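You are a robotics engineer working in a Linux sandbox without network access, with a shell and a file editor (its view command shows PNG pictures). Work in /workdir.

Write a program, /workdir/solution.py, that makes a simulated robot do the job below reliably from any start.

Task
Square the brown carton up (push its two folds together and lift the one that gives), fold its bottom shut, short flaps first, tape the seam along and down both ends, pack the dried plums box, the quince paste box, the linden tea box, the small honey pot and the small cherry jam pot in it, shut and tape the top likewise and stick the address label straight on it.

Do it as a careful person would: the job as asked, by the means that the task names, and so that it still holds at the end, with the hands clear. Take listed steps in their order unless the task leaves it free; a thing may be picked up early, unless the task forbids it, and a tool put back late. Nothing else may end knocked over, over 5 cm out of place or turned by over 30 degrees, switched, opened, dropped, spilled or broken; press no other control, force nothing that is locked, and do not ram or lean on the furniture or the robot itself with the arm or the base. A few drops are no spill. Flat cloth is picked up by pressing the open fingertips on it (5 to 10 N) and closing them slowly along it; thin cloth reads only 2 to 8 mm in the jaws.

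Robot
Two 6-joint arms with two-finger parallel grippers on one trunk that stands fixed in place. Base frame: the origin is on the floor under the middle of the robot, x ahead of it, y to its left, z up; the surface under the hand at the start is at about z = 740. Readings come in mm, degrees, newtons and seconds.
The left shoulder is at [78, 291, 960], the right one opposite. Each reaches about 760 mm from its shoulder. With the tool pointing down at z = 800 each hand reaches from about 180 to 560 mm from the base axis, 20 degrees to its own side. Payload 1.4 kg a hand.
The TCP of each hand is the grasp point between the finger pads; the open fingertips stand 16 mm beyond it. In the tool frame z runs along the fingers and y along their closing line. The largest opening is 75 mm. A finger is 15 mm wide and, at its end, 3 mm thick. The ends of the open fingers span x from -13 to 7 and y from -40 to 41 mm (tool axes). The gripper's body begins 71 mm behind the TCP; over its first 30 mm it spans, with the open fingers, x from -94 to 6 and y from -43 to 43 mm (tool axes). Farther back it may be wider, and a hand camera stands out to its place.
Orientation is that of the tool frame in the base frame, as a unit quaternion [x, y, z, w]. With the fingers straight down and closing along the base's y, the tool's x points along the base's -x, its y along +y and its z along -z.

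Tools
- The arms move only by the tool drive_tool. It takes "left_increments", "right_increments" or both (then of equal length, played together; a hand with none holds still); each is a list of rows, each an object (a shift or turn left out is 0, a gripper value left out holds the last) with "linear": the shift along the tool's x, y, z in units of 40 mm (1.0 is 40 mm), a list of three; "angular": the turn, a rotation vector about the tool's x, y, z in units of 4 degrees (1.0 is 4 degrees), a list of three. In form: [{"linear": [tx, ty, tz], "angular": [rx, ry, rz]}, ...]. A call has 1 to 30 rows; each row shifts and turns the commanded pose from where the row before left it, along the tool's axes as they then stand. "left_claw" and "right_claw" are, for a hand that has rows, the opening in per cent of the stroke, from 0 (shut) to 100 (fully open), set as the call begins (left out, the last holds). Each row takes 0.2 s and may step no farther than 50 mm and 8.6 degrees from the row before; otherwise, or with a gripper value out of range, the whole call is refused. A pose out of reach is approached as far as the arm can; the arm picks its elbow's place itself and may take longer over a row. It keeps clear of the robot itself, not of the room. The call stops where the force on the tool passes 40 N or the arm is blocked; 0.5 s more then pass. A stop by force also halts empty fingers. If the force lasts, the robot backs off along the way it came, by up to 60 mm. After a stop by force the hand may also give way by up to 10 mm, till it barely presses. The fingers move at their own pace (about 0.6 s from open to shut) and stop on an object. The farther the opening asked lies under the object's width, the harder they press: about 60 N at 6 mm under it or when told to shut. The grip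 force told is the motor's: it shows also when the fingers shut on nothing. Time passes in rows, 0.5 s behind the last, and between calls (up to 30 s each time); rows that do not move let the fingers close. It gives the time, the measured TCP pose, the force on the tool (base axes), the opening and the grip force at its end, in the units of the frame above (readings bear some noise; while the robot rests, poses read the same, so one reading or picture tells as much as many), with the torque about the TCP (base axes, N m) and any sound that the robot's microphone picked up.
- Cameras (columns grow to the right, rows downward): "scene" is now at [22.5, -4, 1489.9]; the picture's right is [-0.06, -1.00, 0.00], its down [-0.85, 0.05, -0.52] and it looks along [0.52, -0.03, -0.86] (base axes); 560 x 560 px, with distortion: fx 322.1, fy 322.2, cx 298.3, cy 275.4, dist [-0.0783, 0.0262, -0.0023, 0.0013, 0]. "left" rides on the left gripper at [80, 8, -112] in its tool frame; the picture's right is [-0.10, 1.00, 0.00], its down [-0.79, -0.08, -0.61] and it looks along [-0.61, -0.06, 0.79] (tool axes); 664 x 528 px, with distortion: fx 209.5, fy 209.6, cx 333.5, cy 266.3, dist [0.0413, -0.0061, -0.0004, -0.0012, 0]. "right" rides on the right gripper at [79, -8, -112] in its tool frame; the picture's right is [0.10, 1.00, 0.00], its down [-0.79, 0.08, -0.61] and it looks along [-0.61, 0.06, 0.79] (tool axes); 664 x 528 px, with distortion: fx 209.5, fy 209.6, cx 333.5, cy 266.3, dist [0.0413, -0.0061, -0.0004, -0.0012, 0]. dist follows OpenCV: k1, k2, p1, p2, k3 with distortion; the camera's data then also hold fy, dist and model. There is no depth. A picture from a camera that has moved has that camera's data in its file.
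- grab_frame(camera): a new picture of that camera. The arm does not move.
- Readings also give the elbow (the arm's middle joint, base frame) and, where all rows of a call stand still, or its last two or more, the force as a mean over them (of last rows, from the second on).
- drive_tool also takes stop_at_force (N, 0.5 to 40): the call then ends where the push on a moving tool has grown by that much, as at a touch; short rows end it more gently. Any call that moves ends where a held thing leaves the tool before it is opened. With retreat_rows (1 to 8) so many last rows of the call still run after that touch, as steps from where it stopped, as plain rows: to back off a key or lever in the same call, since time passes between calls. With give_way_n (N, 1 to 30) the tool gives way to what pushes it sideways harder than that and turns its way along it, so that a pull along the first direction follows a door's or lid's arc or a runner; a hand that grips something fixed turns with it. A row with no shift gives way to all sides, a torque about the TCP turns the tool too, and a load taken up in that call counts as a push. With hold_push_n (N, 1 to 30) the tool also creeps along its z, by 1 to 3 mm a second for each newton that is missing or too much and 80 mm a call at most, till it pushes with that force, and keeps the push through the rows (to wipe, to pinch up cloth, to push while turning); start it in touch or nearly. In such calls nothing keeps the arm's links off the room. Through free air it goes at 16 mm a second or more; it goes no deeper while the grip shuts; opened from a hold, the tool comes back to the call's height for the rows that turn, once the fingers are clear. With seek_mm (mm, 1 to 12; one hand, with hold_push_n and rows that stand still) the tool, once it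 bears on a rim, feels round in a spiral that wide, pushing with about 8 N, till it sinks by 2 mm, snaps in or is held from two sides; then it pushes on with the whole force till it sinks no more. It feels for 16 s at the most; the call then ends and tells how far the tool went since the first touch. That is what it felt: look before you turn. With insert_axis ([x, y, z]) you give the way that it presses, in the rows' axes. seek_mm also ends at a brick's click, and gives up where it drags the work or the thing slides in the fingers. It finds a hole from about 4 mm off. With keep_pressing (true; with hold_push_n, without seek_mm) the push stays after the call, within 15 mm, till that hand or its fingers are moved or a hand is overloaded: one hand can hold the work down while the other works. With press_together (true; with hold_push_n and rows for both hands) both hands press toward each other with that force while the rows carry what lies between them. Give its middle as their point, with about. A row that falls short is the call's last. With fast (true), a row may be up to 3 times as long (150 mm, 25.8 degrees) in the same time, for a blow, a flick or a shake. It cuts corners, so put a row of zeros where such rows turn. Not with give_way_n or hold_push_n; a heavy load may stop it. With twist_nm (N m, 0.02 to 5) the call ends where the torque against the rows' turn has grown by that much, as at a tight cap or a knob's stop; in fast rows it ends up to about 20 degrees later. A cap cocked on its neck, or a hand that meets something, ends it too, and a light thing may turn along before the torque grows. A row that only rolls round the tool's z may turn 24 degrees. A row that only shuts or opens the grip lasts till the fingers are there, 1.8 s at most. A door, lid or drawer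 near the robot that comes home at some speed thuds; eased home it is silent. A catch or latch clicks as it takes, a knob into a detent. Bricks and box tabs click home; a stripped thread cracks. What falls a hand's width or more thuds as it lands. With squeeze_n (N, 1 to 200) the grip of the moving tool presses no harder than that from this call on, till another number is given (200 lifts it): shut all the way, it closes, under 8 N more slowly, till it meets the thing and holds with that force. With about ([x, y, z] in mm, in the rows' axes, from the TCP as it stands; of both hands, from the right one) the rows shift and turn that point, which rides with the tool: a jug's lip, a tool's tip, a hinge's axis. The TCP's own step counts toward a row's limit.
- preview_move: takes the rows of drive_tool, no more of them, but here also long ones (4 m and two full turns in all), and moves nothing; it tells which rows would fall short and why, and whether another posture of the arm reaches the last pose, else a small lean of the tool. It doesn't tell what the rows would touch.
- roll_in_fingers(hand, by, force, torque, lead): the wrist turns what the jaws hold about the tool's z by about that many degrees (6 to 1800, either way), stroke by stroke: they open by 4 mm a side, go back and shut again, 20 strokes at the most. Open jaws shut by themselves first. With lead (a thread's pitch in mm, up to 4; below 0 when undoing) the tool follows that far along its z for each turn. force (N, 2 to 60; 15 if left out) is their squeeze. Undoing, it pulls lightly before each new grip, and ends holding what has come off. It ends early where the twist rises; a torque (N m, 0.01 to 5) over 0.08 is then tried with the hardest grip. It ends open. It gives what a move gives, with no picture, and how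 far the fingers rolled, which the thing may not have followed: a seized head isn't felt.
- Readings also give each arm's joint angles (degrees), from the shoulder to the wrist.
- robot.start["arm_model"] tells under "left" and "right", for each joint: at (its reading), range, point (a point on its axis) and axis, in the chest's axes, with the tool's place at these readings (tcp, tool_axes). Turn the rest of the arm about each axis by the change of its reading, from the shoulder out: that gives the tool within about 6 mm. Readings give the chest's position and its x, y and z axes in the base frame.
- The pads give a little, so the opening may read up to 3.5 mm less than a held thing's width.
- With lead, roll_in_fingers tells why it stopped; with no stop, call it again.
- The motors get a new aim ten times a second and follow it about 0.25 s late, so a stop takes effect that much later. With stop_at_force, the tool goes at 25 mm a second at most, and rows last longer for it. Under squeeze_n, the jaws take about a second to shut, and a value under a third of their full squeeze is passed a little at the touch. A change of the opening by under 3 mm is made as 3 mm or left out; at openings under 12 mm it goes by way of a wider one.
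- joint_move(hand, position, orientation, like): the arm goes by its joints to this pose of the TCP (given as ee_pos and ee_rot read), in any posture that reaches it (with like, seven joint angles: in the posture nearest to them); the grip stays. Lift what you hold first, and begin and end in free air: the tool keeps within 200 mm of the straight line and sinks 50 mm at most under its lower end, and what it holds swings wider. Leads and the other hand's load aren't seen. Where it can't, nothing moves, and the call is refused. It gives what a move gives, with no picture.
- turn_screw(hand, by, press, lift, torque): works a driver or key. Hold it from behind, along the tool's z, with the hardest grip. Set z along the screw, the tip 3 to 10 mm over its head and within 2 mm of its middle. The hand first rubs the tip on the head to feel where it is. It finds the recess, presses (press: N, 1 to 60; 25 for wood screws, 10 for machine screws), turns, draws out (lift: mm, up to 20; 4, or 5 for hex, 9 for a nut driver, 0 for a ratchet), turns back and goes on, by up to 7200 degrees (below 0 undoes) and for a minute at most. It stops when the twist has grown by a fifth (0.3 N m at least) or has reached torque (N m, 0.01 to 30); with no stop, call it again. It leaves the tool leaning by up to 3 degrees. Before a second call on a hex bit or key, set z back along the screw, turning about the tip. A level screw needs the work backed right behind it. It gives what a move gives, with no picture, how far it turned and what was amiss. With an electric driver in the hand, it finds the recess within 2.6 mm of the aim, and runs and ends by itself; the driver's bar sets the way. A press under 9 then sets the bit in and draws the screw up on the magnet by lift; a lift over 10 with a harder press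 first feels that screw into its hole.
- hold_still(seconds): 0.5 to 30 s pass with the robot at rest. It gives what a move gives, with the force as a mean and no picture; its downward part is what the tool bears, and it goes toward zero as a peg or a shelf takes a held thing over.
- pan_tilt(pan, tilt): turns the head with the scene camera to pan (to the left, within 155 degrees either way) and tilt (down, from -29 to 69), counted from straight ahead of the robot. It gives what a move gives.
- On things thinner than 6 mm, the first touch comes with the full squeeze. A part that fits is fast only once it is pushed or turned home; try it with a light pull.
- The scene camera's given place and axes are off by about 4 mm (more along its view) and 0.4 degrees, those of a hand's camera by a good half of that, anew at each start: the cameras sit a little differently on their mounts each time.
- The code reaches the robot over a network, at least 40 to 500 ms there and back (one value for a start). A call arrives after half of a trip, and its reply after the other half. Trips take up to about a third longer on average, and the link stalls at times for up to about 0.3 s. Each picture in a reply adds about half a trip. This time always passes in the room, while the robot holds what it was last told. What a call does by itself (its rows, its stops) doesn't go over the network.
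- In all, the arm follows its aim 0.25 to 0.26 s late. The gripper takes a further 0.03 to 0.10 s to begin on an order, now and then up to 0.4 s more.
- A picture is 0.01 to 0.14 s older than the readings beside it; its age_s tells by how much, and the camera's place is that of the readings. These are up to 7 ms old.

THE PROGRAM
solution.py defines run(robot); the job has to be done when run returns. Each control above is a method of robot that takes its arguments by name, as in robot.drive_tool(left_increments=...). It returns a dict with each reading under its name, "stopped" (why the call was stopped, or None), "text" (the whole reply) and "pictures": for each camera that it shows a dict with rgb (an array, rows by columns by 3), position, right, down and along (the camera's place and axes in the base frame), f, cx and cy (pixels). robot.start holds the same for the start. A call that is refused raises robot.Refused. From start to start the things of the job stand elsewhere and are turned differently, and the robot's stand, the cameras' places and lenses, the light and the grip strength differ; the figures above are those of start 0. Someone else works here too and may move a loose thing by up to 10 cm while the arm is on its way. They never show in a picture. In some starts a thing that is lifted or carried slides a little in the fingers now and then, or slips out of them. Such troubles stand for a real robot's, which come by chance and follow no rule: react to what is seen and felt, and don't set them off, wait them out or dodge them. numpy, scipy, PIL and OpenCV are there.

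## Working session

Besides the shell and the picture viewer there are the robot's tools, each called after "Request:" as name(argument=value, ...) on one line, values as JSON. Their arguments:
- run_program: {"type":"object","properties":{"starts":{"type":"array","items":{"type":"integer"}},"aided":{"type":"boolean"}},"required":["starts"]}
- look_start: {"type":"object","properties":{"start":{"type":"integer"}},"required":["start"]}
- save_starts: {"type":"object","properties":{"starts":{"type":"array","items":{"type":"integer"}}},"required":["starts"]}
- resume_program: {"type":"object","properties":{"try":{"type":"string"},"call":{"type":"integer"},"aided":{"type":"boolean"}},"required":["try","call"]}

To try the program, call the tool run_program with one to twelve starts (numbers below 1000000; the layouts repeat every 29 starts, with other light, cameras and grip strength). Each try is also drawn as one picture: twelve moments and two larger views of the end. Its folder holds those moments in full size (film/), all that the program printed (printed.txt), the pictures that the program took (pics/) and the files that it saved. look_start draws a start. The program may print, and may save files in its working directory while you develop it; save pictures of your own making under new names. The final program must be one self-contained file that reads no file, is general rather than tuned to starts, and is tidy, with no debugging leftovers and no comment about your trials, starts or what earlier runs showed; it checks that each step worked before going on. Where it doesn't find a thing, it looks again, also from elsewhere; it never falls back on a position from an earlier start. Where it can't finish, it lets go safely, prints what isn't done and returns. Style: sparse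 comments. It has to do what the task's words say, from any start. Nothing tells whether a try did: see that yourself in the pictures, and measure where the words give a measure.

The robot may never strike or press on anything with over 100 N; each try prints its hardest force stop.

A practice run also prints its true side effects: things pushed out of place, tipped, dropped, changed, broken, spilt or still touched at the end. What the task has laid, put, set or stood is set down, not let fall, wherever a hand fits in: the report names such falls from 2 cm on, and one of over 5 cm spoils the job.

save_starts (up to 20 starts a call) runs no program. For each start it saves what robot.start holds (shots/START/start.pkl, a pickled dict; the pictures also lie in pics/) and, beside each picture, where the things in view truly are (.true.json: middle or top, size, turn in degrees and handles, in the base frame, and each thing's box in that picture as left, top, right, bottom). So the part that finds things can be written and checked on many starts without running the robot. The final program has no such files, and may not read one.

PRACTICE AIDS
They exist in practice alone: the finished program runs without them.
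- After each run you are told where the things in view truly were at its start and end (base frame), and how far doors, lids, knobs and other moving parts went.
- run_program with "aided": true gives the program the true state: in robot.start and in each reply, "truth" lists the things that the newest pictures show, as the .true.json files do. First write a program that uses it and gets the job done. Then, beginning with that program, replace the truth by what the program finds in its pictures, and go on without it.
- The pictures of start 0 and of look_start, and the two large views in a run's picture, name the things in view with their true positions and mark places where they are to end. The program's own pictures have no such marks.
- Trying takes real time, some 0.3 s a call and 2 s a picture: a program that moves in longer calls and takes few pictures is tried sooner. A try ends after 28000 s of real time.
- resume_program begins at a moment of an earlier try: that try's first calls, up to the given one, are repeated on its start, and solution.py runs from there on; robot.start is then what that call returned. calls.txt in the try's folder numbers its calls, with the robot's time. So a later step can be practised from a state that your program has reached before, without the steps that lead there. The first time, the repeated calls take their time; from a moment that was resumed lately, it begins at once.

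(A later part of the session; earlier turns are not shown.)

```bash
cd /workdir; cat src/c_carton.py src/f_plan.py
```

```text
from b_motion import *


# ---------------------------------------------------------------- the carton

HALF = np.array([111.7, 76.5, 50.5])      # to the middle of the card; x runs along the seam
FLAP, CARD = 75.5, 3.5
OUTSIDE = HALF + CARD / 2
ON_FLAPS, ON_BOTTOM = TABLE + HALF[2] + FLAP, TABLE + OUTSIDE[2]      # heights of its middle
SHORT_FLAPS, LONG_FLAPS = ((1, 0), (-1, 0)), ((0, 1), (0, -1))
FLAPS = SHORT_FLAPS + LONG_FLAPS
FOOT = [cuboid([-OUTSIDE[0], -OUTSIDE[1], 0], [OUTSIDE[0], OUTSIDE[1], 100])]


def flat_carton():
    """Seen with the long wall of its lower layer on the left; x runs from its bottom flaps to its top flaps."""
    blocks = []
    for a, b, wall in (([-35, 1.75], [185, 1.75], 50.7), ([-185, 11], [35, 11], 50.7), ([35, 11], [185, 5.5], 47.2), ([-185, 7], [-35, 1.75], 47.2)):
        a, b = np.r_[0, a], np.r_[0, b]
        middle, width = frame((a + b) / 2, np.c_[X, unit(b - a), np.cross(X, unit(b - a))]), np.linalg.norm(b - a)
        blocks.append(block(middle, [2 * wall, width, CARD]))
        blocks += [block(middle @ frame(X * end * (wall + FLAP / 2)), [FLAP, width - 6, CARD]) for end in (-1, 1)]
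    return blocks


FLAT, FLAT_FOOT = flat_carton(), [cuboid([-126, -185, 0], [126, 185, 8])]
LOWER_WALL = frame([0, 75, 0])      # in the frame of the flat carton


def tube(base, angle):
    """The carton lying on a long wall, whose middle is at base, and opened by this angle."""
    rise = turn(X, -angle) @ -Y * 2 * HALF[1]
    a, b = np.array([[0, HALF[0], CARD / 2], [0, -HALF[0], CARD / 2]])
    corners = [a, b, b + rise, a + rise]
    return [block(base @ frame((p + q) / 2, np.c_[X, unit(q - p), np.cross(X, unit(q - p))]), [2 * (HALF[2] + FLAP), np.linalg.norm(q - p), CARD])
            for p, q in zip(corners, corners[1:] + corners[:1])]


def flap_frame(box, flap, angle):
    """At an upper flap's hinge: x along it, y out of the flap's outer face, z toward its free edge."""
    out = np.array([*flap, 0.])
    return box @ frame(out * HALF + Z * (HALF[2] - CARD * abs(flap[0])), np.c_[np.cross(out, Z), out, Z] @ turn(X, angle))


def panels(box, angles):
    """The walls, down to the table, and then the upper flaps as blocks."""
    walls, flaps = [], []
    for flap in FLAPS:
        width, hinge = 2 * HALF[abs(flap[0])], flap_frame(box, flap, 0)
        depth = hinge[2, 3] - TABLE
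        walls.append(block(hinge @ frame([0, 0, -depth / 2]), [width + CARD, CARD, depth]))
        flaps.append(block(flap_frame(box, flap, angles[flap]) @ frame([0, 0, FLAP / 2]), [width - 7, CARD, FLAP]))
    return walls + flaps


def solid(box, above=0.):
    """The standing carton as one block, up to so far above its walls."""
    return moved(box, [cuboid([-OUTSIDE[0], -OUTSIDE[1], TABLE - box[2, 3]], OUTSIDE + Z * above)])
from e_eyes import *


# ---------------------------------------------------------------- planning

ROOMY, GOOD = 22, 11      # room, roughly in mm to spare
EASY, UNEASE = np.array([0, 30, 90, 20, 90, 0]), np.array([0, .005, .005, .01, .015, .005])
CELL, ORIGIN = 4, np.array([0, -900])
CHART = grid(np.arange(0, 1100, CELL), np.arange(-900, 900, CELL), TABLE, 0)


def around(wish, reach=(150, 180, 30)):
    """Places (x, y, yaw) about a wished one, and their costs."""
    offsets = ways(*[np.arange(-r, r + 1, step) for r, step in zip(reach, (15, 15, 6))]).T
    return wish + offsets, np.linalg.norm(offsets * [1, 1, 2.5], axis=1)


def screen(point, normal, thick=16):
    """An upright partition that keeps two hands apart."""
    return block(frame(point + Z * 200, turn(Z, heading(normal))), [thick, 420, 600])


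def blend(axes, marks, values):
    return Slerp(marks, Rotation.from_matrix(axes))(np.clip(values, marks[0], marks[-1])).as_matrix()


class Planner(Eyes):
    setbacks = 0      # in the present step; they make the choices vary

    def clearance(self, arm, q, near, ignore, excuse):
        """The hand works close to the near blocks, and may touch them with what lies within excuse of its tip. Near balls are the other arm."""
        balls = arm.balls(q)
        away = np.linalg.norm((hand_balls(arm.width)[:, :3] - TIP)[:, ::2], axis=1)
        spare = np.r_[np.full(LINK_BALLS, 4), np.interp(away, [0, 80], [16, 6]), np.full(len(arm.load), 24)]
        excused = spare + np.pad(99 * (away < excuse), (LINK_BALLS, len(arm.load)))
        room = [self.self_room(arm, q) * 3 + 6, self.distance(balls, (*ignore, 'table')), (box_distance(balls, *self.blocks['table'][0]) + spare).min(-1)]
        if arm.press or arm.weight > 2:
            lead = arm.give(q, Z * (arm.weight - arm.press), arm.middle)
            sent = q + lead * MOST_LEAD / np.abs(lead).max(-1, keepdims=True, initial=MOST_LEAD) * 1.15
            room += [self.self_room(arm, sent) * 3 + 12] + [ball_distance(arm.balls(sent), b) - 20 for b in near if not isinstance(b, tuple)]
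        room += [(box_distance(balls, *b) + excused).min(-1) if isinstance(b, tuple) else ball_distance(balls, b) - 25 for b in near]
        return np.min(room, 0)

    def pick(self, arm, stages, cost=0., ignore=('carton',), excuse=10, width=0, jump=100, **state):
        """The room of the best way through some stages, and its index. A stage is (a tool pose for each way, what is near)."""
        q, reach = arm.joints(np.reshape(np.broadcast_arrays(*[poses for poses, _ in stages]), (len(stages), -1, 4, 4)))
        room = np.minimum(reach.min(0) * 1.5, ROOMY) - 99 * (np.abs(np.diff(q, axis=0)).max((0, 2), initial=0) > jump)
        cost = cost + np.abs(q - EASY).mean(0) @ UNEASE + self.dice.uniform(0, 2 * self.setbacks, len(room))

        def loss(ways):
            return (ROOMY - room[ways]) ** 2 / 20 + cost[ways]

        order = np.argsort(loss(slice(None)))
        best, least = order[0], np.inf
        with arm.as_if(**state):
            for some in np.split(order[room[order] > -2][:700], range(8, 700, 50)):
                for row, (_, near), arm.width in zip(q, stages, np.broadcast_to(width, len(stages))):
                    some = some[loss(some) < least]
                    if len(some):
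                        room[some] = np.minimum(room[some], self.clearance(arm, row[some], near, ignore, excuse))
                if len(some) and loss(some).min() < least:
                    best, least = some[loss(some).argmin()], loss(some).min()
        return room[best], best

    def stroke(self, arm, keys):
        """Room and tool axes for the closed tip at each key (a place, what is near), turning as little as it can."""
        layers, total = [], 0
        for place, near in keys:
            q, reach = arm.joints(tip_at(place, ATTITUDES))
            some = np.flatnonzero((reach > 1) & (ATTITUDES[:, 2, 2] < -.45))
            if not len(some):
                return -99, None
            with arm.as_if(width=0):
                room = np.minimum(np.minimum(reach[some] * 1.5, ROOMY), self.clearance(arm, q[some], near, ('carton',), 10))
            kept = np.argsort(2 * np.abs(q[some] - EASY) @ UNEASE - room)[:400]
            some, room, before = some[kept], room[kept], None
            if layers:
                change = np.linalg.norm((q[some, None] - layers[-1][1]) * [1, 1, 1, 1, 1, .6], axis=-1)
                steps = total + (change / 15) ** 2
                before, total = steps.argmin(1), steps.min(1)
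            total = total + (ROOMY - room) ** 2 / 10
            layers.append((some, q[some], before, room))
        index, axes, least = total.argmin(), [], ROOMY
        for some, _, before, room in layers[::-1]:
            axes.insert(0, ATTITUDES[some[index]])
            least, index = min(least, room[index]), None if before is None else before[index]
        return least, np.array(axes)

    def balls_at(self, arm, poses, **state):
        """The room that the arm takes at the poses, and where it is commanded to so as to bear its load there."""
        with arm.as_if(**state):
            q = arm.joints(poses)[0]
            balls = arm.balls(q)
            if not arm.weight:
                return balls
            arm.load = NO_LOAD
            return np.hstack([balls, arm.balls(q + arm.give(q, Z * arm.weight * 1.2, arm.middle))])

    def gauge(self, body, ignore, overhang, reserved=()):
        """A function that tells how far a body, stood at places (x, y, yaw), keeps from other things and from the table's edge."""
        blocks = [b for name, blocks in self.blocks.items() if name not in (*ignore, 'table') for b in blocks] + list(reserved)
        pose, half = self.table
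        chart = overhang - box_distance(CHART, pose, half + Z * 999)
        for pose, half in blocks:
            chart = np.minimum(chart, box_distance(CHART + [0, 0, max(0, pose[2, 3] - half[2] - TABLE), 0], pose, half))
        points = np.vstack([apply(pose, ways(*[np.linspace(-h, h, int(h / 14) + 2) for h in half[:2]], [0]).T) for pose, half in body])

        def leeway(places):
            x, y, yaw = np.reshape(places, (-1, 3)).T
            spots = np.c_[x, y][:, None] + points[:, :2] @ turn(Z, -yaw)[:, :2, :2]
            cells = np.clip(np.rint((spots - ORIGIN) / CELL).astype(int), 0, np.array(chart.shape) - 1)
            return chart[cells[..., 0], cells[..., 1]].min(1)

        return leeway

    def site(self, leeway, places, cost, judge, tries=50):
        """The cheapest free place where the judge finds good room, or else the roomiest: its room and its pose."""
        free = leeway(places)
        places = places[free > 4][np.argsort((cost + 3 * np.clip(30 - free, 0, None))[free > 4])]
        best = (-99, None)
        for mesh, most in (60, tries), (22, tries * 4):
            untried = places
            for count in range(most):
                if not len(untried) or best[0] >= (GOOD - count * 4 / most if mesh == 60 else 6):
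                    break
                room = judge(stand(*untried[0]))
                best = max(best, (room, stand(*untried[0])), key=lambda b: b[0])
                untried = untried[np.linalg.norm((untried - untried[0]) * [1, 1, 2.5], axis=1) > np.clip((GOOD - room) * 2.5, 20, mesh)]
        return best

    def way(self, leeway, start, end):
        """Places along a free way from one pose to another, in short steps."""
        start, end = spot(start), spot(end)
        end[2] = start[2] + wrap(end[2] - start[2])
        vias = start + (end - start) * self.dice.uniform(size=(600, 3)) + self.dice.normal(size=(600, 3)) * [50, 50, 8]
        vias[0] = (start + end) / 2
        lengths = np.linalg.norm(np.array([vias - start, vias - end]) * [1, 1, 2.5], axis=-1)
        least, best = np.minimum(leeway([start, end]) - 1, 10), (-np.inf, None)
        for i in np.argsort(lengths.sum(0)):
            steps = (lengths[:, i] // 7 + 2).astype(int)
            places = np.vstack([np.linspace(start, vias[i], steps[0]), np.linspace(vias[i], end, steps[1])[1:]])
            spare = (leeway(places) - np.minimum(10, np.minimum(least[0] + np.arange(len(places)), least[1] + np.arange(len(places))[::-1]))).min()
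            best = max(best, (spare, places), key=lambda b: b[0])
            if spare >= 0:
                break
        if best[0] < -14:
            raise Trouble('no free way for the carton')
        return best[1]
```

```bash
cd /workdir; cat src/g_hands.py
```

```text
from f_plan import *


# ---------------------------------------------------------------- taking, putting and sliding things

STAND_OFF, PINCH_WIDTH = 55, 46
LANE = {'left': 310, 'right': 370}      # things keep so far from the middle, out of the carton's way
TAPING_GRASP = frame([25, 0, 27], turn(Y, -27) @ DOWN @ turn(Z, 180))


def grasps(thing):
    """Tool poses in the thing's frame, and their costs."""
    if thing.weight > 2:
        along, lean = ways((12, 4, -4, -12), (35, 28, 42, 50, 20, 12, 4))
        return np.r_[frame(xyz(along, 0, 26), turn(Y, -lean) @ DOWN), [TAPING_GRASP]], np.r_[np.abs(along - 12) * .3 + np.abs(lean - 35) * .1, 2]
    yaw, lean, sway, twist = ways(range(0, 360, 15 if thing.round else 180), range(0, 51, 10), (0, -8, 8, -16, 16), [0] if thing.round else (0, -12, 12, -24, 24))
    poses = tip_at(Z * (thing.size[2] - 6), turn(Z, yaw + twist) @ turn(Y, -lean) @ turn(X, sway) @ DOWN, [-3, 0, 3])
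    clear = (poses[:, 2] @ ways([6], (-40, 40), [15], [1])).min(1) > 4
    return poses[clear], (np.abs(lean - 10) * .08 + np.abs(sway) * .4 + np.abs(twist) * .35)[clear]


def end_pinches():
    """Of a long flap, in its frame."""
    end, slant, flip, radius = ways((-1, 1), range(40, 111, 10), (0, 180), (58, 46))
    return frame(xyz(97 * end, 0, radius), turn(Y, slant * end) @ DOWN @ turn(Z, flip))


def pinches(angles):
    """Of a long flap from above, and by its ends where the short flaps are out of the way."""
    along, slant, flip = ways((0, -25, 25, -50, 50), range(-45, 46, 15), (0, 180))
    tops = frame(xyz(along, 0, 50), turn(Y, slant) @ DOWN @ turn(Z, flip))
    return np.r_[tops, end_pinches()] if min(angles[flap] for flap in SHORT_FLAPS) > 55 else tops


def pressing(leans):
    """Tool axes that set the end of the fingers, which grips, on a level face."""
    yaw, lean, sway = ways(range(0, 360, 15), leans, (0, -12, 12))
    return turn(Z, yaw) @ turn(Y, -lean) @ turn(X, sway) @ DOWN, np.abs(lean) * .05 + np.abs(sway) * .15


def enough(room, what):
    if room < 0:
        raise Trouble('there is no room to ' + what)


class Hands(Planner):
    def __init__(self, robot):
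        super().__init__(robot)
        self.reserved = []

    def arm_for(self, thing):
        return self.right if thing.round or thing is self.gun else self.left

    def reach(self, arm, pose, opening, mm=STAND_OFF, thing=None):
        """To a pose along the fingers; where it is a thing's, after a last look at that."""
        self.grip(arm, opening, squeeze_n=200)
        self.come(arm, back(pose, mm))
        if thing:
            grasp = inverse(thing.pose) @ pose
            self.confirm(arm, thing)
            pose = thing.pose @ grasp
            self.slide(arm, back(pose, mm * .6))
        self.slide(arm, pose, mm=8)
        self.settle(arm)
        if thing and (pose - arm.pose)[:3, 3] @ pose[:3, 2] > 6:
            raise Trouble('something is in the way of the fingers')
        return pose

    def release(self, arm, opening, mm=STAND_OFF):
        self.grip(arm, opening, squeeze_n=200)
        arm.hold(None)
        self.slide(arm, back(arm.goal, mm))

    def lean_on(self, arm, first, last):
        """Changes the force with which the hand presses down, where it is."""
        self.push((arm, [arm.goal] * 4, np.outer(np.linspace(first, last, 5)[1:], -Z)))

    def plan_taking(self, thing, poses, tools, cost=0., ignore=()):
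        """With one and the same of the tool poses, at one pose of the thing or at several."""
        stages = [(lifted(back(pose @ tools, behind), up), [] if up else moved(pose, thing.body))
                  for pose in np.reshape(poses, (-1, 4, 4)) for behind, up in ((STAND_OFF, 0), (0, 0), (0, 45))]
        return self.pick(self.arm_for(thing), stages, cost, (thing.name, *ignore), excuse=35, width=75 - 19 * (thing is self.gun),
                         jump=100 if len(stages) == 3 else 360, load=NO_LOAD)

    def choose_grasp(self, thing, tools, cost=0.):
        room, way = self.plan_taking(thing, thing.pose, tools, cost)
        enough(room, 'take the ' + thing.name)
        return tools[way]

    def take_up(self, thing, grasp):
        arm, gun = self.arm_for(thing), thing is self.gun
        pose = self.reach(arm, thing.pose @ grasp, 56 if gun else 75, thing=thing)
        thing.origins.append(thing.pose)
        self.grip(arm, 0, squeeze_n=200 if gun else 15)
        arm.hold(thing, grasp)
        self.place(thing, None)
        self.check_held(arm, pose @ inverse(grasp))
        self.slide(arm, lifted(pose, 15), mm=4)
        self.slide(arm, lifted(pose, 45))
        self.check_held(arm, pose @ inverse(grasp))

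    def check_held(self, arm, last=None):
        thing = arm.thing
        askew = np.abs(arm.grasp[:3, 1]) @ [0 if thing.round else 32, 0, 16]
        if not -7 < arm.width - thing.size[1] < 5 + askew:
            self.place(thing, stand(*spot(arm.pose @ inverse(arm.grasp) if last is None else last)))
            arm.hold(None)
            raise Trouble('the %s is not in the hand' % thing.name)

    def put_down(self, arm, pose):
        thing, tool = arm.thing, pose @ arm.grasp
        self.come(arm, lifted(tool, 40))
        self.check_held(arm)
        self.slide(arm, lifted(tool, 8), lifted(tool, -2), mm=5)
        if thing is self.gun:
            self.grip(arm, 0, squeeze_n=8)      # so that it can turn in the fingers and lie flat
        arm.weight, arm.bias = 0, np.zeros(6)
        self.push((arm, [tool] * 3), regardless=True)
        self.place(thing, pose)
        self.release(arm, min(75, arm.width + 24))

    def free_site(self, thing, places, cost, needs, ignore=()):
        """A place where the thing can be set down and taken with each of some sets of grasps."""
        def judge(pose):
            return min(self.plan_taking(thing, pose, tools, ignore=ignore)[0] for tools in needs)

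        arm = self.arm_for(thing)
        for tools in needs:
            if tools.ndim == 2:
                fits = np.minimum(*[arm.joints(lifted(stand(*places.T) @ tools, mm))[1] for mm in (0, 45)]) > 7
                places, cost = places[fits], cost[fits]
        leeway = self.gauge(thing.body, (thing.name, *ignore), 25 if thing is self.gun else -10, self.reserved)
        room, pose = self.site(leeway, places, cost, judge, 100)
        enough(room, 'set the %s down' % thing.name)
        return pose

    def drag(self, arms, places, height, holds, near=(), ignore=('carton',), pull=4., above=30.):
        """Slides something along places, or as far as the hands can, with their tips pressing on it at one of the sets of points."""
        axes, cost = pressing((-12, 0, 12, 24, 32) + (38, 44) * (len(arms) == 1))
        best = (-99,)
        for share, hold in itertools.product((1, .6, .35), holds):
            poses = stand(*places[:max(2, int(len(places) * share))].T, height)
            points = (poses[:, :3, :3] @ np.transpose(hold)).transpose(2, 0, 1) + poses[:, :3, 3]
            points = points[np.argsort(-points[..., 1].mean(1))]
            keys = [(0, above)] + [(k, 0) for k in np.linspace(0, len(poses) - 1, 7).astype(int)]
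            nears = [moved(poses[k], near) + [screen(points[:, k].mean(0), points[0, k] - points[-1, k])] * (len(arms) - 1) for k, _ in keys]
            picks = [self.pick(arm, [(tip_at(own[k] + Z * up, axes), blocks) for (k, up), blocks in zip(keys, nears)], cost, ignore, press=7)
                     for arm, own in zip(arms, points)]
            best = max(best, (min(picks)[0] + share * 4, points, [axes[way] for _, way in picks]), key=lambda b: b[0])
            if min(picks)[0] >= GOOD - 2:
                break
        enough(best[0] - 4, 'slide the ' + ignore[0])
        paths = [(arm, tip_at(own, way)) for arm, own, way in zip(arms, *best[1:])]
        for arm, path in paths:
            self.grip(arm, 0)
            self.come(arm, lifted(path[0], above))
        self.push(*[(arm, line(arm.goal, path[0], 6)) for arm, path in paths])
        self.push(*[(arm, [path[0]] * 3, np.outer([2, 5, 7], -Z)) for arm, path in paths])
        moves = []
        for arm, path in paths:
            ahead = np.gradient(path[:, :3, 3], axis=0)
            moves.append((arm, path, ahead / (np.linalg.norm(ahead, axis=1, keepdims=True) + .5) * pull - Z * 7))
        self.push(*moves)
        self.push(*[(arm, [path[-1]] * 3, np.outer([5, 2, 0], -Z)) for arm, path in paths])
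        self.push(*[(arm, line(path[-1], lifted(path[-1], above))) for arm, path in paths])
        return stand(*places[len(paths[0][1]) - 1])

    def coax(self, thing):
        """Slides a thing that the fingers cannot get round to where they can, if there is such a place."""
        def judge(pose):
            if leeway(np.linspace(here, spot(pose), 12)).min() < min(leeway(here)[0] - 3, 6):
                return -10
            return min(self.plan_taking(thing, frame(short * (thing.pose - pose)[:3, 3]) @ pose, grasps(thing)[0])[0] for short in (0, .3))

        here, leeway = spot(thing.pose), self.gauge(thing.body, [thing.name], -10)
        room, goal = self.site(leeway, *around(here, (120, 120, 0)), judge, 80)
        if room < 0 or np.allclose(spot(goal)[:2], here[:2]):
            return False
        step = (spot(goal) - here) * [1, 1, 0]
        places, holds = np.linspace(here, here + step + unit(step) * 10, 16), [[(x, 0, 0)] for x in (0, 12, -12)]
        self.place(thing, self.drag([self.arm_for(thing)], places, TABLE + thing.size[2], holds, ignore=[thing.name]))
        return True

    def pinch(self, arm, pose):
        self.reach(arm, pose, PINCH_WIDTH, 50)
        if not 1.2 < self.grip(arm, 0) < 7:
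            raise Trouble('the fingers have missed the flap')

    def plan_pinch(self, arm, flap, keys, grips, cost, press=0, angles=()):
        """A pinch that holds through keys (the carton's pose, the flap's angle), with the way to it and from it."""
        keys = [(*keys[0], 50, 36), (*keys[0], 0, 32)] + [(*key, 0, 3) for key in keys[1:-1]] + [(*keys[-1], 0, 30), (*keys[-1], 50, 30)]
        stages = [(back(flap_frame(box, flap, angle) @ grips, mm), panels(box, {**self.angles, **dict(angles), flap: angle})) for box, angle, mm, _ in keys]
        room, way = self.pick(arm, stages, cost, width=[key[3] for key in keys], press=press)
        return room, grips[way]

    def carry(self, places):
        """Slides the open carton along places, or as far as a hand can, by one of its long flaps."""
        grips, best = pinches(self.angles), (-99,)
        for share, flap, arm in itertools.product((1, .6, .35), LONG_FLAPS[::-1], self.arms.values()):
            boxes = stand(*places[:max(2, int(len(places) * share))].T, self.box[2, 3])
            room, grip = self.plan_pinch(arm, flap, [(boxes[k], self.angles[flap]) for k in (0, len(boxes) // 2, -1)], grips, np.abs(grips[:, 0, 3]) * .03)
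            best = max(best, (room + share * 4, arm, flap_frame(boxes, flap, self.angles[flap]) @ grip, boxes[-1]), key=lambda b: b[0])
            if room >= GOOD - 2:
                break
        room, arm, path, box = best
        enough(room - 4, 'move the carton')
        self.pinch(arm, path[0])
        self.push((arm, [*lifted(path, 2), path[-1]]))
        self.note(box)
        self.settle(arm, times=2)
        self.release(arm, PINCH_WIDTH, 50)

    def ready(self, plan, wish, reach=(150, 180, 30)):
        """Moves the standing carton till the plan has room, and gives the plan's details."""
        height, leeway = self.box[2, 3] - TABLE, self.gauge(FOOT, ['carton'], 15, self.reserved)
        for least in 9, 5, 3, 3, -99:
            room, *details = plan(self.box)
            fit = min(room, leeway(spot(self.box))[0] + 12)
            if fit >= least:
                break
            better, goal = self.site(leeway, *around(wish, reach), lambda pose: plan(lifted(pose, height))[0])
            if better < max(fit + 2, 0):
                break
            places = self.way(self.gauge(FOOT, ['carton'], 30), self.box, goal)
            if self.sealed:
                pairs = [[(x, y, 0), (-x, -y, 0)] for x, y in ((90, 0), (85, 45), (85, -45))]
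                body = [cuboid(-OUTSIDE - Z * OUTSIDE, OUTSIDE * [1, 1, 0])]
                self.note(lifted(self.drag([self.left, self.right], places, self.box[2, 3] + OUTSIDE[2], pairs, body), height))
            else:
                self.carry(places)
            self.see_box()
        enough(room, 'work on the carton')
        return details
```

```bash
cd /workdir; cat src/h_folding.py
```

```text
from g_hands import *


# ---------------------------------------------------------------- squaring, standing up and folding

HANGING = 68      # how steeply the carton hangs from a flap
CREASE_TIME = 10      # seconds that a crease is held so that it sets
STROKE = np.array([0, 30, 60, 90, 115, 135])
LONG_FOLD, LONG_REST = 76, 43


def stopping(base, tilt, angle, out=0., up=0.):
    """The left hand at the fold that stays on the table."""
    place = xyz(0, 113 + out, up + np.interp(angle, [60, 115], [-2, 0]))
    return base @ tip_at(place, turn(X, -np.interp(angle, [60, 120], [30, 58])) @ DOWN @ turn(Y, tilt), xyz(np.sign(tilt) * -5, 0, 15))


def lifting(base, angle, out=0., up=0.):
    """The right hand at the fold that gives."""
    axes = turn(X, np.interp(angle, [30, 90], [6, -18])) @ turn(Y, -np.interp(angle, [10, 70], [0, 20])) @ DOWN
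    place = xyz(0, -110 - out, 6 + up) + turn(X, -angle) @ -Y * 150
    return base @ tip_at(place, axes, xyz(0, 6, np.interp(angle, [2, 60], [3, 5])))


def overfolding(base, angle, out=0.):
    """The right hand on the short wall, pushing the carton past square so that it springs back to square."""
    place = np.array([0, -110, 2]) + turn(X, -angle) @ [0, -128, -2 - out]
    return base @ tip_at(place, turn(X, np.interp(angle, [90, 110, 150], [18, 35, 25])) @ turn(Y, -20) @ DOWN, Z * 15)


def squeezing(base, angle):
    """The right hand's force, along the diagonal so that the carton does not tip."""
    diagonal = 220 * Y - turn(X, -angle) @ -Y * 150
    size = np.interp(angle, [8, 17, 30, 45, 60, 90], [22, 15, 8.5, 5.5, 4.2, 3.2]) / np.linalg.norm(diagonal, axis=-1)
    return (diagonal * size[..., None] + xyz(0, 0, -np.interp(angle, [20, 60, 90], [0, 1.2, 6]))) @ base[:3, :3].T


def raising(base, goal, share):
    """The upper bottom flap's frame as the carton is swung up (share 0 to 1), set on an edge and tipped upright at goal (1 to 2)."""
    tilt, bend = np.interp(share, [0, 1, 2], [0, HANGING, 90]), np.interp(share, [0, .35, 1, 2], [22, 11, 9, -10])
    start, end = spot(base), spot(goal) - [0, 0, 90]
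    end[2] = start[2] + wrap(end[2] - start[2])
    edge = np.array([HALF[2] + FLAP, 0, -OUTSIDE[1]])
    end[:2] += level(end[2])[:2] * (-(turn(Y, HANGING) @ edge)[0] - OUTSIDE[1])
    x, y, yaw = np.moveaxis(start + np.multiply.outer(np.minimum(share, 1), end - start), -1, 0)
    tipping = (turn(Y, np.minimum(tilt, HANGING)) @ edge)[..., 0]
    lift = np.interp(share, [0, .3, .8, 1, 2], [0, 14, 14, -2, 0])
    return stand(x, y, yaw) @ frame(xyz(tipping, 0, lift), turn(Y, tilt)) @ frame([-HALF[2], 0, HALF[1]] - edge, turn(Y, bend))


def raising_pinches():
    along, slant, flip, hinge = ways((-20, 0, 20), range(-40, 41, 10), (0, 180), (26, 34, 42))
    return frame(xyz(-hinge, along, 0), turn(Z, slant) @ pointing(X, -Z) @ turn(Z, flip)), np.abs(slant) * .08 + np.abs(along) * .03 + hinge * .15


def bars(place, yaws, tilt=0):
    """The closed hand's slanted edge laid level about a place, with its tip toward one of the yaws."""
    sway, yaw = ways(range(-40, 41, 5), yaws)
    axes = turn(Y, 12 * np.abs(np.sin(np.radians(sway))) - tilt) @ turn(X, sway) @ turn(Y, -37.5) @ DOWN @ turn(Z, 180)
    return frame(place, turn(Z, yaw)) @ tip_at(X * 54, axes, [-8, 0, 14])


class Folder(Hands):
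    creased = False

    def plan_squaring(self, base):
        angles, tilts = (2, 30, 60, 90), np.array([0, -12, -24, 12])
        left = [(stopping(base, tilts, *key), []) for key in ((2, 6, 40), (2,), (128,), (110, 12, 4), (110, 22, 45))]
        right = [(lifting(base, 2, 12, 40), [])] + [(lifting(base, a), []) for a in angles] + [(overfolding(base, a), []) for a in (90, 128)]
        room, way = self.pick(self.left, left, np.abs(tilts) * .3)
        room = min(room, self.pick(self.right, right)[0])
        return min(room, self.plan_raising(base, base @ stand(-20, 0, 90, 0), [0, .5])[0] + 2) if room > 0 else room, tilts[way]

    def lay_out(self):
        """Slides the flat carton to where both hands can work on it, and gives the left hand's tilt there."""
        leeway = self.gauge(FLAT_FOOT, ['carton'], 70)
        for least in 8, 5, 3, 2, 2, -999:
            flat, (room, tilt) = self.base @ inverse(LOWER_WALL), self.plan_squaring(self.base)
            fit = min(room, leeway(spot(flat))[0] + 20) - 99 * (abs(spot(flat)[2]) > 20)
            if fit >= least or self.opening > 50 or self.opening > 8 and room > 1:
                break
            better, goal = self.site(leeway, *around([450, -70, 0], (150, 150, 12)), lambda pose: self.plan_squaring(pose @ LOWER_WALL)[0])
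            if better < max(fit + 2, 0):
                break
            pairs = [[(x, y, 0), (-x, -y, 0)] for x, y in ((0, 150), (85, 125), (-85, 125), (105, 70), (-105, 70), (105, 0))]
            places, above = self.way(self.gauge(FLAT_FOOT, ['carton'], 110), flat, goal), 25 + 150 * np.sin(np.radians(self.opening))
            self.base = self.drag([self.left, self.right], places, TABLE + 9, pairs, pull=2.5, above=above) @ LOWER_WALL
            self.see_tube()
        enough(room, 'square the carton up')
        return tilt

    def square_up(self):
        self.see_tube()
        if self.opening > 84:
            return True
        tilt = self.lay_out()
        base, start, left, right, down = self.base, self.opening, self.left, self.right, -Z * 4
        stop, lift = partial(stopping, base, tilt), partial(lifting, base)

        def both(angles, poses, forces, share=1.):
            self.push((left, stop(angles), down - forces * [share, share, 0]), (right, poses, forces), most=30, rest=0)

        for arm, place, out in (left, stop, 6), (right, lift, 12):
            self.grip(arm, 0)
            self.come(arm, place(start, out, 40))
            self.slide(arm, place(start, out, 2), mm=8)
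            self.settle(arm, times=2)
        self.push((left, [stop(start, 6)] * 3, np.outer([.4, .7, 1], down)))
        closing = np.linspace(1, 0, 6)[1:]
        self.push((left, stop(start, closing * 6), down), (right, lift(start, closing * 12)))
        angles = np.full(10, start)
        both(angles, lift(angles), np.outer(np.linspace(.1, 1, 10), squeezing(base, start)))
        angles = np.r_[3:11, 11:31:1.5, 32:91:2]
        angles = angles[angles >= start]
        both(angles, lift(angles), squeezing(base, angles))
        poses = line(right.goal, overfolding(base, 90), 5, 4)
        both(np.full(len(poses), 90), poses, np.tile(base[:3, 1] * 3.3, (len(poses), 1)))
        angles = np.arange(92, 129, 2)
        forces = (turn(X, -angles) @ xyz(0, np.interp(angles, [92, 128], [0, 2.5]), np.interp(angles, [90, 175], [3.3, 5.5]))[..., None])[..., 0]
        both(angles, overfolding(base, angles), forces @ base[:3, :3].T, .7)
        self.wait(CREASE_TIME)
        self.opening, angles = 92, np.arange(126, 79, -3)
        self.push((left, stop(np.maximum(angles, 110), np.linspace(0, 12, len(angles)), 4)), (right, overfolding(base, angles, 3)))
        self.blocks['carton'] = tube(base, self.opening)
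        self.push(*[(arm, line(arm.goal, frame(base[:3, 1] * out + Z * 40) @ arm.goal)) for arm, out in ((left, 10), (right, -30))])

    def plan_raising(self, base, goal, shares=(0, .35, .7, 1, 2)):
        grips, cost = raising_pinches()
        stages = [(raising(base, goal, share) @ grips, []) for share in shares]
        lying = [(pose, half + [8, 0, 0]) for pose, half in tube(base, 90)]
        stages = [(back(stages[0][0], mm), lying) for mm in (75, 0)] + stages[1:] + [(back(stages[-1][0], 60), [])]
        options = [(*self.pick(arm, stages, cost, width=70), arm) for arm in (self.right, self.left)]
        room, way, arm = max(options, key=lambda option: option[0])
        return room, arm, grips[way]

    def stand_up(self):
        if self.box is not None:
            try:
                self.see_box()
                return True
            except Trouble:
                self.box = None
        self.see_tube()
        if self.opening < 78:
            return self.square_up() and False
        base = self.base @ frame(-Y * HALF[1] * 2 * np.cos(np.radians(self.opening)))
        room, goal = self.site(self.gauge(FOOT, ['carton'], 0), *around([400, -70, 98]), lambda pose: self.plan_raising(base, pose)[0])
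        enough(room, 'stand the carton up')
        _, arm, grip = self.plan_raising(base, goal)
        first = raising(base, goal, 0) @ grip
        self.reach(arm, lifted(first, -1), 74, 75)
        self.push((arm, line(arm.goal, first, 1)[:3]), **{arm.side + '_claw': 0})
        if not 1.2 < self.grip(arm, 0) < 7:
            raise Trouble('the fingers have missed the flap')
        self.push((arm, raising(base, goal, np.r_[np.linspace(0, 1, 20)[1:], np.linspace(1, 2, 12)]) @ grip))
        self.note(lifted(goal, ON_FLAPS - TABLE))
        self.release(arm, 60, 60)

    def swing(self, arm, flap, grip, first, last):
        """Turns a pinched flap, pressing the carton on the table meanwhile."""
        faces = flap_frame(self.box, flap, np.linspace(first, last, int(abs(last - first) / 3) + 2)[1:])
        poses = faces @ grip
        self.push((arm, poses, wrench(poses, faces[:, :3, 3], -Z * 8, faces[:, :3, 0] * 250 * np.sign(last - first))), rest=0)

    def unwind(self, arm, flap, grip, first, last):
        """Back to where the flap will rest, so that it does not throw the carton when it is let go."""
        self.push((arm, flap_frame(self.box, flap, np.linspace(first, last, 8)) @ grip))
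        self.release(arm, PINCH_WIDTH, 50)

    def bend_out(self, flap):
        """A long flap that leans in would catch the short ones."""
        def plan(box):
            keys, grips = [(box, angle) for angle in (self.angles[flap], -24, -8)], pinches(self.angles)
            return max([(*self.plan_pinch(arm, flap, keys, grips, np.abs(grips[:, 0, 3]) * .03, 8), arm) for arm in self.arms.values()], key=lambda p: p[0])

        grip, arm = self.ready(plan, [400, -50, 95])
        self.pinch(arm, flap_frame(self.box, flap, self.angles[flap]) @ grip)
        self.swing(arm, flap, grip, self.angles[flap], -24)
        self.angles[flap] = -7
        self.unwind(arm, flap, grip, -24, -8)
        self.see_box()

    def plan_short(self, box):
        plans = []
        for arm, flap in zip(self.arms.values(), SHORT_FLAPS):
            keys = [(apply(flap_frame(box, flap, angle), [0, 4, 55] if angle else [0, 26, 70]),
                     [*panels(box, {**self.angles, **dict.fromkeys(SHORT_FLAPS, angle)}), screen(box[:3, 3], box[:3, 0])]) for angle in STROKE]
            plans.append(self.stroke(arm, keys))
            if plans[-1][0] < 0:
                break
        return min(room for room, _ in plans) + 3, [axes for _, axes in plans]

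    def fold_short(self):
        """Both short flaps at once and well past flat, as they spring back."""
        self.see_box()
        if min(self.angles[flap] for flap in SHORT_FLAPS) > 55:
            return True
        for flap in LONG_FLAPS:
            if self.seen[flap] + flap[1] * 1.5 > (-3 if self.setbacks else 2.5):
                self.bend_out(flap)
        axes, = self.ready(self.plan_short, [400, -50, 95])
        box, deepest = self.box, 135 if self.box[2, 3] == ON_FLAPS else 128

        def both(angles, out, force):
            for arm, flap, own in zip(self.arms.values(), SHORT_FLAPS, axes):
                faces = flap_frame(box, flap, np.array(angles, float))
                places = (faces @ frame(xyz(0, 4 + out, 55)))[..., :3, 3]
                yield arm, tip_at(places, blend(own, STROKE, angles)), -faces[:, :3, 1] * np.reshape(force, (-1, 1))

        first = min(0, *self.angles.values())
        for arm, poses, _ in both([first], 30, 0):
            self.grip(arm, 0)
            self.come(arm, poses[0])
        self.push(*both([first] * 5, np.linspace(24, 0, 5), 0))
        self.note(box, dict.fromkeys(SHORT_FLAPS, 78))
        for angles in np.r_[first:60:3], np.r_[60:deepest:3, [deepest] * 4]:
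            self.push(*both(angles, 0, np.interp(angles, [0, 45, deepest - 1, deepest], [.5, 2, 2, 5])), rest=0)
            if max(np.linalg.norm(gap(arm.pose, arm.goal)[:3]) for arm in self.arms.values()) > 42:
                raise Trouble('the short flaps are caught')
        self.push(*both(np.linspace(deepest, 50, 16), 5, 0))
        self.push(*[(arm, line(arm.goal, frame(Z * 50 + box[:3, 0] * SIGN[arm.side] * 30) @ arm.goal)) for arm in self.arms.values()])

    def plan_long(self, box, flap):
        """The left hand turns the flap by its end; while the other long flap is still up, the right holds the short ones down."""
        grips, flat = end_pinches(), dict.fromkeys(SHORT_FLAPS, 88)
        keys = [(box, angle) for angle in (self.angles[flap], 36, LONG_FOLD, LONG_REST)]
        room, grip = self.plan_pinch(self.left, flap, keys, grips, (grips[:, 2, 3] < 50) * 2., 8, flat)
        if room < 0 or max(self.angles[other] for other in LONG_FLAPS) > 22:
            return room, grip, None
        holds = box @ bars([8, -16 * flap[1], 45], (-10, 0, 10), 8)
        near = [*panels(box, {**self.angles, flap: 30})[6:], *self.balls_at(self.left, flap_frame(box, flap, np.array([0, 36])) @ grip, width=3)]
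        spare, hold = self.pick(self.right, [(holds, near), (lifted(holds, 45), near), (frame(Z * 100 - box[:3, 0] * 25) @ holds, near)], excuse=0, press=5)
        return min(room, spare + 2), grip, holds[hold]

    def fold_long(self, flap, wish):
        self.see_box()
        if self.angles[flap] > 22:
            return True
        grip, bar = self.ready(lambda box: self.plan_long(box, flap), wish)
        box, left, right, start = self.box, self.left, self.right, self.angles[flap]
        self.pinch(left, flap_frame(box, flap, start) @ grip)
        if bar is not None:
            above, heights = frame(Z * 100 - box[:3, 0] * 25) @ bar, np.arange(40, -1, -4)
            self.grip(right, 0)
            self.come(right, above)
            self.slide(right, lifted(bar, 45))
            self.settle(right)
            self.push((right, lifted(bar, heights), np.outer(np.interp(heights, [0, 35], [5, 0]), -Z)))
        self.angles[flap], self.creased = LONG_REST - 6, False
        self.swing(left, flap, grip, start, 36)
        if bar is not None:
            self.slide(right, lifted(bar, 45), above)
            self.park(right)
        self.swing(left, flap, grip, 36, LONG_FOLD)
        self.seen.update(dict.fromkeys(SHORT_FLAPS, 86))
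        self.note(box, dict.fromkeys(SHORT_FLAPS, 86))
        self.unwind(left, flap, grip, LONG_FOLD, LONG_REST)

    def crease(self):
        """Presses both long flaps flat once, so that they come to rest close enough for the fingers to span them."""
        holds = np.concatenate([self.box @ bars([x, 0, OUTSIDE[2]], (-100, -90, -80, 80, 90, 100)) for x in (0, -30, 30)])
        stages = [(lifted(holds, 90), []), (holds, moved(self.box, [cuboid(-OUTSIDE, OUTSIDE - Z * 14)]))]
        room, way, arm = max([(*self.pick(arm, stages, np.arange(len(holds)) * 2 / len(holds), excuse=0, press=12), arm) for arm in self.arms.values()], key=lambda p: p[0])
        self.creased = True
        if room > 2:
            heights = np.arange(80, -1, -4)
            poses, middles = lifted(holds[way], heights), apply(holds[way], [-51, 0, -19]) + np.outer(heights, Z)
            self.grip(arm, 0)
            self.come(arm, lifted(holds[way], 90))
            self.note(self.box, dict.fromkeys(LONG_FLAPS, 48))
            self.push((arm, poses, wrench(poses, middles, np.outer(np.interp(heights, [0, 50, 70], [15, 10, 0]), -Z))), rest=0)
            self.push((arm, poses[::-1], wrench(poses, middles, np.outer(np.interp(heights, [0, 30], [12, 0]), -Z))[::-1]))
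```

```bash
cd /workdir; cat src/i_taping.py
```

```text
from h_folding import *


# ---------------------------------------------------------------- taping and turning over

ROLLER, ROLLER_RADIUS, HUB = np.array([206., -33, 29]), 12, drum(100, 26, 36.5, 53, 54)
TOP_START = ROLLER_RADIUS * np.pi / 2      # distances along the roller's way, from the first edge
TOP_END = TOP_START + 2 * OUTSIDE[0]
LAST_WALL, TAIL = TOP_END + TOP_START, 47
CORNER_WIDTH, TURNING_HEIGHT = 62, TABLE + 198


def tape_way(distance):
    """The roller's axis and the way that it presses, in the carton's frame."""
    normal = turn(Y, np.interp(distance, [0, TOP_START, TOP_END, LAST_WALL], [0, 90, 90, 180])) @ X
    along = np.interp(distance, [TOP_START, TOP_END], [-OUTSIDE[0], OUTSIDE[0]])
    return xyz(along, 0, OUTSIDE[2] + np.minimum(distance, 0) - np.maximum(distance - LAST_WALL, 0)) - normal * ROLLER_RADIUS, normal


def gun_at(box, distance, tilt, out=0.):
    axis, normal = tape_way(distance)
    return box @ tip_at(axis - normal * np.expand_dims(out, -1), np.c_[-Z, -X, Y] @ turn(Z, -tilt), ROLLER)


def roofs():
    """The open fingers astride the seam."""
    along, lean, flip = ways((60, 48, 72), (28, 20, 34), (180, 0))
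    return tip_at(xyz(along, 0, OUTSIDE[2]), turn(Y, lean) @ DOWN @ turn(Z, flip)), np.abs(along - 60) * .15 + (lean > 28) * 3 + (flip == 0) * 8


def cornering(corner, way, share, out=0.):
    """The open fingers astride an upright edge; the hand dips toward the table before the carton is turned and after."""
    yaw, skew, flip, before, after = way
    inward = unit([-corner[0], -corner[1], 0])
    axes = turn(Z, yaw) @ pointing(inward, np.cross(Z, inward)) @ turn(Z, skew)
    middle = (OUTSIDE - np.abs(axes[..., 1]) * CORNER_WIDTH / 2) * [*corner, 0]
    return tip_at(middle, axes @ turn(Y, before * (1 - share) - after * share) @ turn(Z, flip), xyz(-1, 0, 14 + out))


def tumbling(box, goal, share, height):
    """The carton on its way to goal, turned over about a diagonal."""
    start, diagonal = spot(box), OUTSIDE * [1, -1, 0]
    step = spot(goal) - start - [0, 0, 2 * heading(diagonal)]
    step[2] = wrap(step[2], 180)
    return stand(*np.moveaxis(start + np.multiply.outer(share, step), -1, 0), height) @ frame(axes=turn(diagonal, 180 * np.asarray(share)))


class Taper(Folder):
    taped = False

    def gun_site(self, needs, ignore=()):
        """A place for the gun, out of the carton's way."""
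        gun, places = self.gun, ways(range(200, 640, 15), range(-640, -300, 15), range(-180, 180, 10)).T
        corners = np.vstack([apply(pose, HULL * half) for pose, half in gun.body])
        inmost = (stand(*places.T)[:, 1] @ np.c_[corners, np.ones(len(corners))].T).max(1)
        middles = (stand(*places.T) @ np.r_[gun.middle, 1])[:, :2]
        crowding = sum(np.linalg.norm(middles - thing.pose[:2, 3], axis=1) < 150 for thing in self.goods if thing.name in ignore)
        return self.free_site(gun, places, np.clip(inmost + LANE['right'] + 10, 0, None) * 2 + crowding * 15, needs, ignore)

    def carry_gun(self, goal):
        """To the goal, or to a place on the way if no one grasp will do for both."""
        gun, (tools, cost) = self.gun, grasps(self.gun)
        room, way = self.plan_taking(gun, [gun.pose, goal], tools, cost)
        grasp = tools[way] if room > 1 else self.choose_grasp(gun, tools, cost)
        if room <= 1:
            room, way = self.plan_taking(gun, goal, tools, cost)
            enough(room, 'set the tape gun down')
            goal = self.gun_site([grasp, tools[way]])
        self.take_up(gun, grasp)
        self.put_down(self.right, goal)

    def plan_taping(self, box):
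        first, last = ways((5, 10, 15), (-62, -56, -68))
        keys = ((-TAIL, first, 24), (-TAIL, first, 0), (TOP_START / 2, first, 8), (125, first, 0), (190, (first + last) / 2, 0),
                (TOP_END - 9, last, 0), (LAST_WALL, last, 4), (LAST_WALL + TAIL, last, 0), (LAST_WALL + TAIL, last, 28))
        poses, held = [gun_at(box, *key) @ TAPING_GRASP for key in keys], dict(thing=self.gun, grasp=TAPING_GRASP, width=22)
        room, way = self.pick(self.right, [(pose, solid(box)) for pose in poses], np.abs(first - 5) * .1 + np.abs(last + 62) * .4, **held)
        taking = self.balls_at(self.right, back(self.gun.set_aside @ TAPING_GRASP, np.array([0, STAND_OFF])), width=56)
        room = min(room, box_distance(taking, *solid(box, 65)[0]).min() - 3)
        if room < 0:
            return room, None, None, None
        right = self.balls_at(self.right, np.array(poses)[:, way], **held)
        holds, cost = roofs()
        stages = [(lifted(box @ holds, 80), []), (box @ holds, [*solid(box), right[1], right[3]])]
        spare, roof = self.pick(self.left, stages, cost, width=75, press=20)
        axes = ATTITUDES[ATTITUDES[:, 2, 2] < -.45]
        rests = np.concatenate([tip_at(apply(box, [along, -52, OUTSIDE[2]]), axes) for along in (10, -40, 60)])
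        stages = [(lifted(rests, 25), [right[5]]), (rests, [*solid(box), right[5], right[7]]), (lifted(rests, -35), [right[5], right[7]])]
        more, rest = self.pick(self.left, stages, rests[:, 2, 2] * 4 + 4, press=12)
        return min(room, spare, more), (first[way], last[way]), box @ holds[roof], rests[rest]

    def inspect_gun(self):
        """Measures with the hand's camera how the gun sits in the fingers."""
        def seat(values):
            return nudge(frame(TAPING_GRASP[:3, 3]), values) @ frame(-TAPING_GRASP[:3, 3])

        with self.right.as_if(load=NO_LOAD):
            view, gun = self.look('right'), self.right.pose @ inverse(TAPING_GRASP)
        fits = [fit([view], lambda v: moved(gun @ seat(v), HUB), [x, 0, 0, 0, pitch, 0], [6, 1.5, 3, 1.5, 6, 1.5], 'red', (24, 16, 10, 6, 4, 3), step=3)
                for x, pitch in ((0, 0), (12, 0), (0, 10), (0, -10))]
        values, share = next((found for found in fits if found[1] > .6), fits[0])
        if share > .6:
            self.right.hold(self.gun, inverse(seat(values)) @ TAPING_GRASP)
        if share <= .6 or (np.abs(values) > [18, 5, 10, 5, 10, 5]).any():
            raise Trouble('the tape gun has slipped in the fingers')

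    def roller(self, box):
        return apply(inverse(box) @ self.right.pose @ inverse(self.right.grasp), ROLLER)

    def felt(self, box, distance, flex):
        """The carton's frame by where the pressed roller rests."""
        axis, normal = tape_way(distance)
        return box @ frame(normal * ((self.roller(box) - axis) @ normal - flex))

    def roll(self, box, distances, tilts, forces, outs=0., step=3):
        """A few rows at a time, steering the roller back to its way."""
        arm, (distances, tilts, forces, outs) = self.right, np.broadcast_arrays(np.atleast_1d(distances), tilts, forces, outs)
        (axes, normals), poses = tape_way(distances), gun_at(box, distances, tilts, outs) @ arm.grasp
        ways = normals @ box[:3, :3].T
        loads = wrench(poses, apply(box, axes), ways * forces[:, None])
        for first in range(0, len(poses), step):
            last = min(first + step, len(poses)) - 1
            self.push((arm, poses[first:last + 1], loads[first:last + 1]), rest=0)
            arm.correct(apply(inverse(arm.grasp), ROLLER), ways[last] if forces[last] else None)
            if (self.roller(box) - axes[last]) @ normals[last] > 14:
                raise Trouble('the roller has left the carton')

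    def round_edge(self, box, first, last, tilt):
        """Through the air, as a pressed roller would shoot over the edge."""
        self.roll(box, first, tilt, [1.5, 0], [0, 2], step=2)
        self.roll(box, np.linspace(first, last, 10)[1:], tilt, 0, [4, 6, 6, 6, 6, 6, 5, 4, 3])
        self.roll(box, last, tilt, [0, 0, 1, 2.5, 4], [3, 1, 0, 0, 0], step=1)

    def lay_tape(self, tilts, roof, rest):
        """One strip up a wall, along the seam and down the other wall; whether each stretch was heard to run off unbroken."""
        def stretch(*way, **options):
            before = len(self.sounds)
            self.roll(box, *way, **options)
            heard.append('rip' in self.sounds[before:])

        box, left, right, (first, last), heard = self.box, self.left, self.right, tilts, []
        self.grip(left, 75)
        self.come(left, lifted(roof, 80))
        heights = np.arange(75, -1, -5)
        self.push((left, lifted(roof, heights), np.outer(np.interp(heights, [0, 45, 55], [20, 4, 0]), -Z)))
        if abs(gap(roof, left.pose)[2]) > 12:
            raise Trouble('the flaps do not go down')
        self.note(box, dict.fromkeys(FLAPS, 90))
        self.seen.update(dict.fromkeys(SHORT_FLAPS, 90))
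        self.come(right, gun_at(box, -TAIL, first, 24) @ right.grasp)
        self.inspect_gun()
        self.slide(right, gun_at(box, -TAIL, first, 14) @ right.grasp, mm=6)
        self.settle(right)
        self.roll(box, -TAIL, first, [0, 0, 0, 1, 2.5, 4, 4, 4], [9, 4, 0, 0, 0, 0, 0, 0], step=2)
        box, self.sounds = self.felt(box, -TAIL, 3), []
        stretch(np.linspace(3 - TAIL, -10, 12), first, 4)
        self.round_edge(box, -10, TOP_START + 11, first)
        stretch(np.arange(TOP_START + 16, 125, 5), first, 6, step=4)
        self.lean_on(left, 16, 0)
        self.slide(left, lifted(left.goal, 40))
        self.park(left)
        distances = np.linspace(125, TOP_END - 9, 24)
        stretch(distances, np.interp(distances, [130, TOP_END - 9], tilts), 6, step=4)
        self.roll(box, TOP_END - 9, last, [3, 1], step=2)
        box = self.felt(box, TOP_END - 9, 1)
        self.grip(left, 0)
        self.come(left, lifted(rest, 25))
        self.slide(left, rest, mm=5)
        self.lean_on(left, 0, 12)
        self.round_edge(box, TOP_END - 9, LAST_WALL + 15, last)
        stretch(np.linspace(LAST_WALL + 18, LAST_WALL + TAIL, 10), last, 4, step=2)
        whole = all(heard) and 'snap' not in self.sounds
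        self.roll(box, LAST_WALL + TAIL, last, [3, 2, 1, 0], step=2)
        self.roll(box, LAST_WALL + TAIL, last, 0, np.arange(4, 30, 5))
        self.lean_on(left, 12, 0)
        self.slide(left, lifted(rest, 40))
        self.park(left)
        return whole

    def tape_up(self, wish):
        gun = self.gun
        self.see_box()
        cover = self.tape_cover()
        self.sealed = cover > .4
        if self.taped and cover > .9:
            return True
        if not self.sealed:
            self.note(self.box, {flap: min(self.angles[flap], 52) for flap in LONG_FLAPS})
        plan = self.ready(self.plan_taping, wish)
        if not self.creased:
            return self.crease()
        self.see(gun)
        if self.plan_taking(gun, gun.pose, TAPING_GRASP)[0] < 1:
            gun.set_aside = self.gun_site([self.choose_grasp(gun, *grasps(gun)), TAPING_GRASP])
            return self.carry_gun(gun.set_aside)
        self.take_up(gun, TAPING_GRASP)
        self.inspect_gun()
        self.taped = self.lay_tape(*plan)
        self.put_down(self.right, gun.set_aside)

    def plan_turning(self, box, goal):
        turns = ways((-20, -10, 0, 10, 20), (-20, -10, 0, 10, 20), (0, 180), (0, 10, 20, 30, 40), (10, 20, 30, 40))
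        cost = np.abs(turns[:2]).sum(0) * .15 + turns[3:].sum(0) * .03
        keys = [(0, ON_FLAPS, 45), (0, ON_FLAPS, 0), *[(share, TURNING_HEIGHT, 0) for share in np.linspace(0, 1, 7)], (1, ON_FLAPS, 0), (1, ON_BOTTOM, 0), (1, ON_BOTTOM, 45)]
        room, picked = ROOMY, []
        for arm, corner in (self.left, (1, -1)), (self.right, (-1, 1)):
            stages = [(pose @ cornering(corner, turns, share, out), moved(pose, [cuboid(-OUTSIDE - Z * FLAP, OUTSIDE)]))
                      for share, height, out in keys for pose in [tumbling(box, goal, share, height)]]
            spare, way = self.pick(arm, stages, cost, excuse=24, width=CORNER_WIDTH)
            room = min(room, spare)
            picked.append((arm, corner, turns[:, way]))
            if room < 0:
                break
        return room, picked

    def turn_over(self):
        """Between the open fingers of both hands, which hold two opposite edges."""
        self.see_box()
        if not self.sealed:
            return True
        ahead = [15, 0, 62]
        room, goal = self.site(self.gauge(FOOT, ['carton'], 10), *around([420, -15, 68], (90, 150, 30)),
                               lambda pose: self.plan_turning(stand(*spot(pose) + ahead, ON_FLAPS), pose)[0])
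        enough(room, 'turn the carton over')
        picked, = self.ready(lambda box: self.plan_turning(box, goal), spot(goal) + ahead, (90, 90, 24))
        box = self.box

        def both(shares, heights, outs, forces):
            shares, heights, outs, forces = np.broadcast_arrays(np.atleast_1d(shares), heights, outs, forces)
            poses = tumbling(box, goal, shares, heights)
            self.push(*[(arm, poses @ cornering(corner, way, shares, outs), poses[:, :3, :3] @ unit(OUTSIDE * [*corner, 0]) * -forces[:, None])
                        for arm, corner, way in picked], regardless=True)

        for arm, corner, way in picked:
            self.grip(arm, CORNER_WIDTH)
            self.come(arm, box @ cornering(corner, way, 0, 45))
        both(0, ON_FLAPS, np.linspace(38, 0, 7), 0)
        both(0, ON_FLAPS, 0, np.linspace(0, 7, 5)[1:])
        both(0, np.linspace(ON_FLAPS, TURNING_HEIGHT, 9)[1:], 0, 7)
        both(np.linspace(0, 1, 31)[1:], TURNING_HEIGHT, 0, 7)
        both(1, np.linspace(TURNING_HEIGHT, ON_BOTTOM - 3, 16)[1:], 0, 7)
        self.sealed, self.taped, self.seen = False, False, dict.fromkeys(FLAPS, 0.)
        self.note(lifted(goal, ON_BOTTOM - TABLE), self.seen)
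        both(1, ON_BOTTOM, 0, np.linspace(7, 0, 5)[1:])
        both(1, ON_BOTTOM, np.linspace(5, 45, 6), 0)
```

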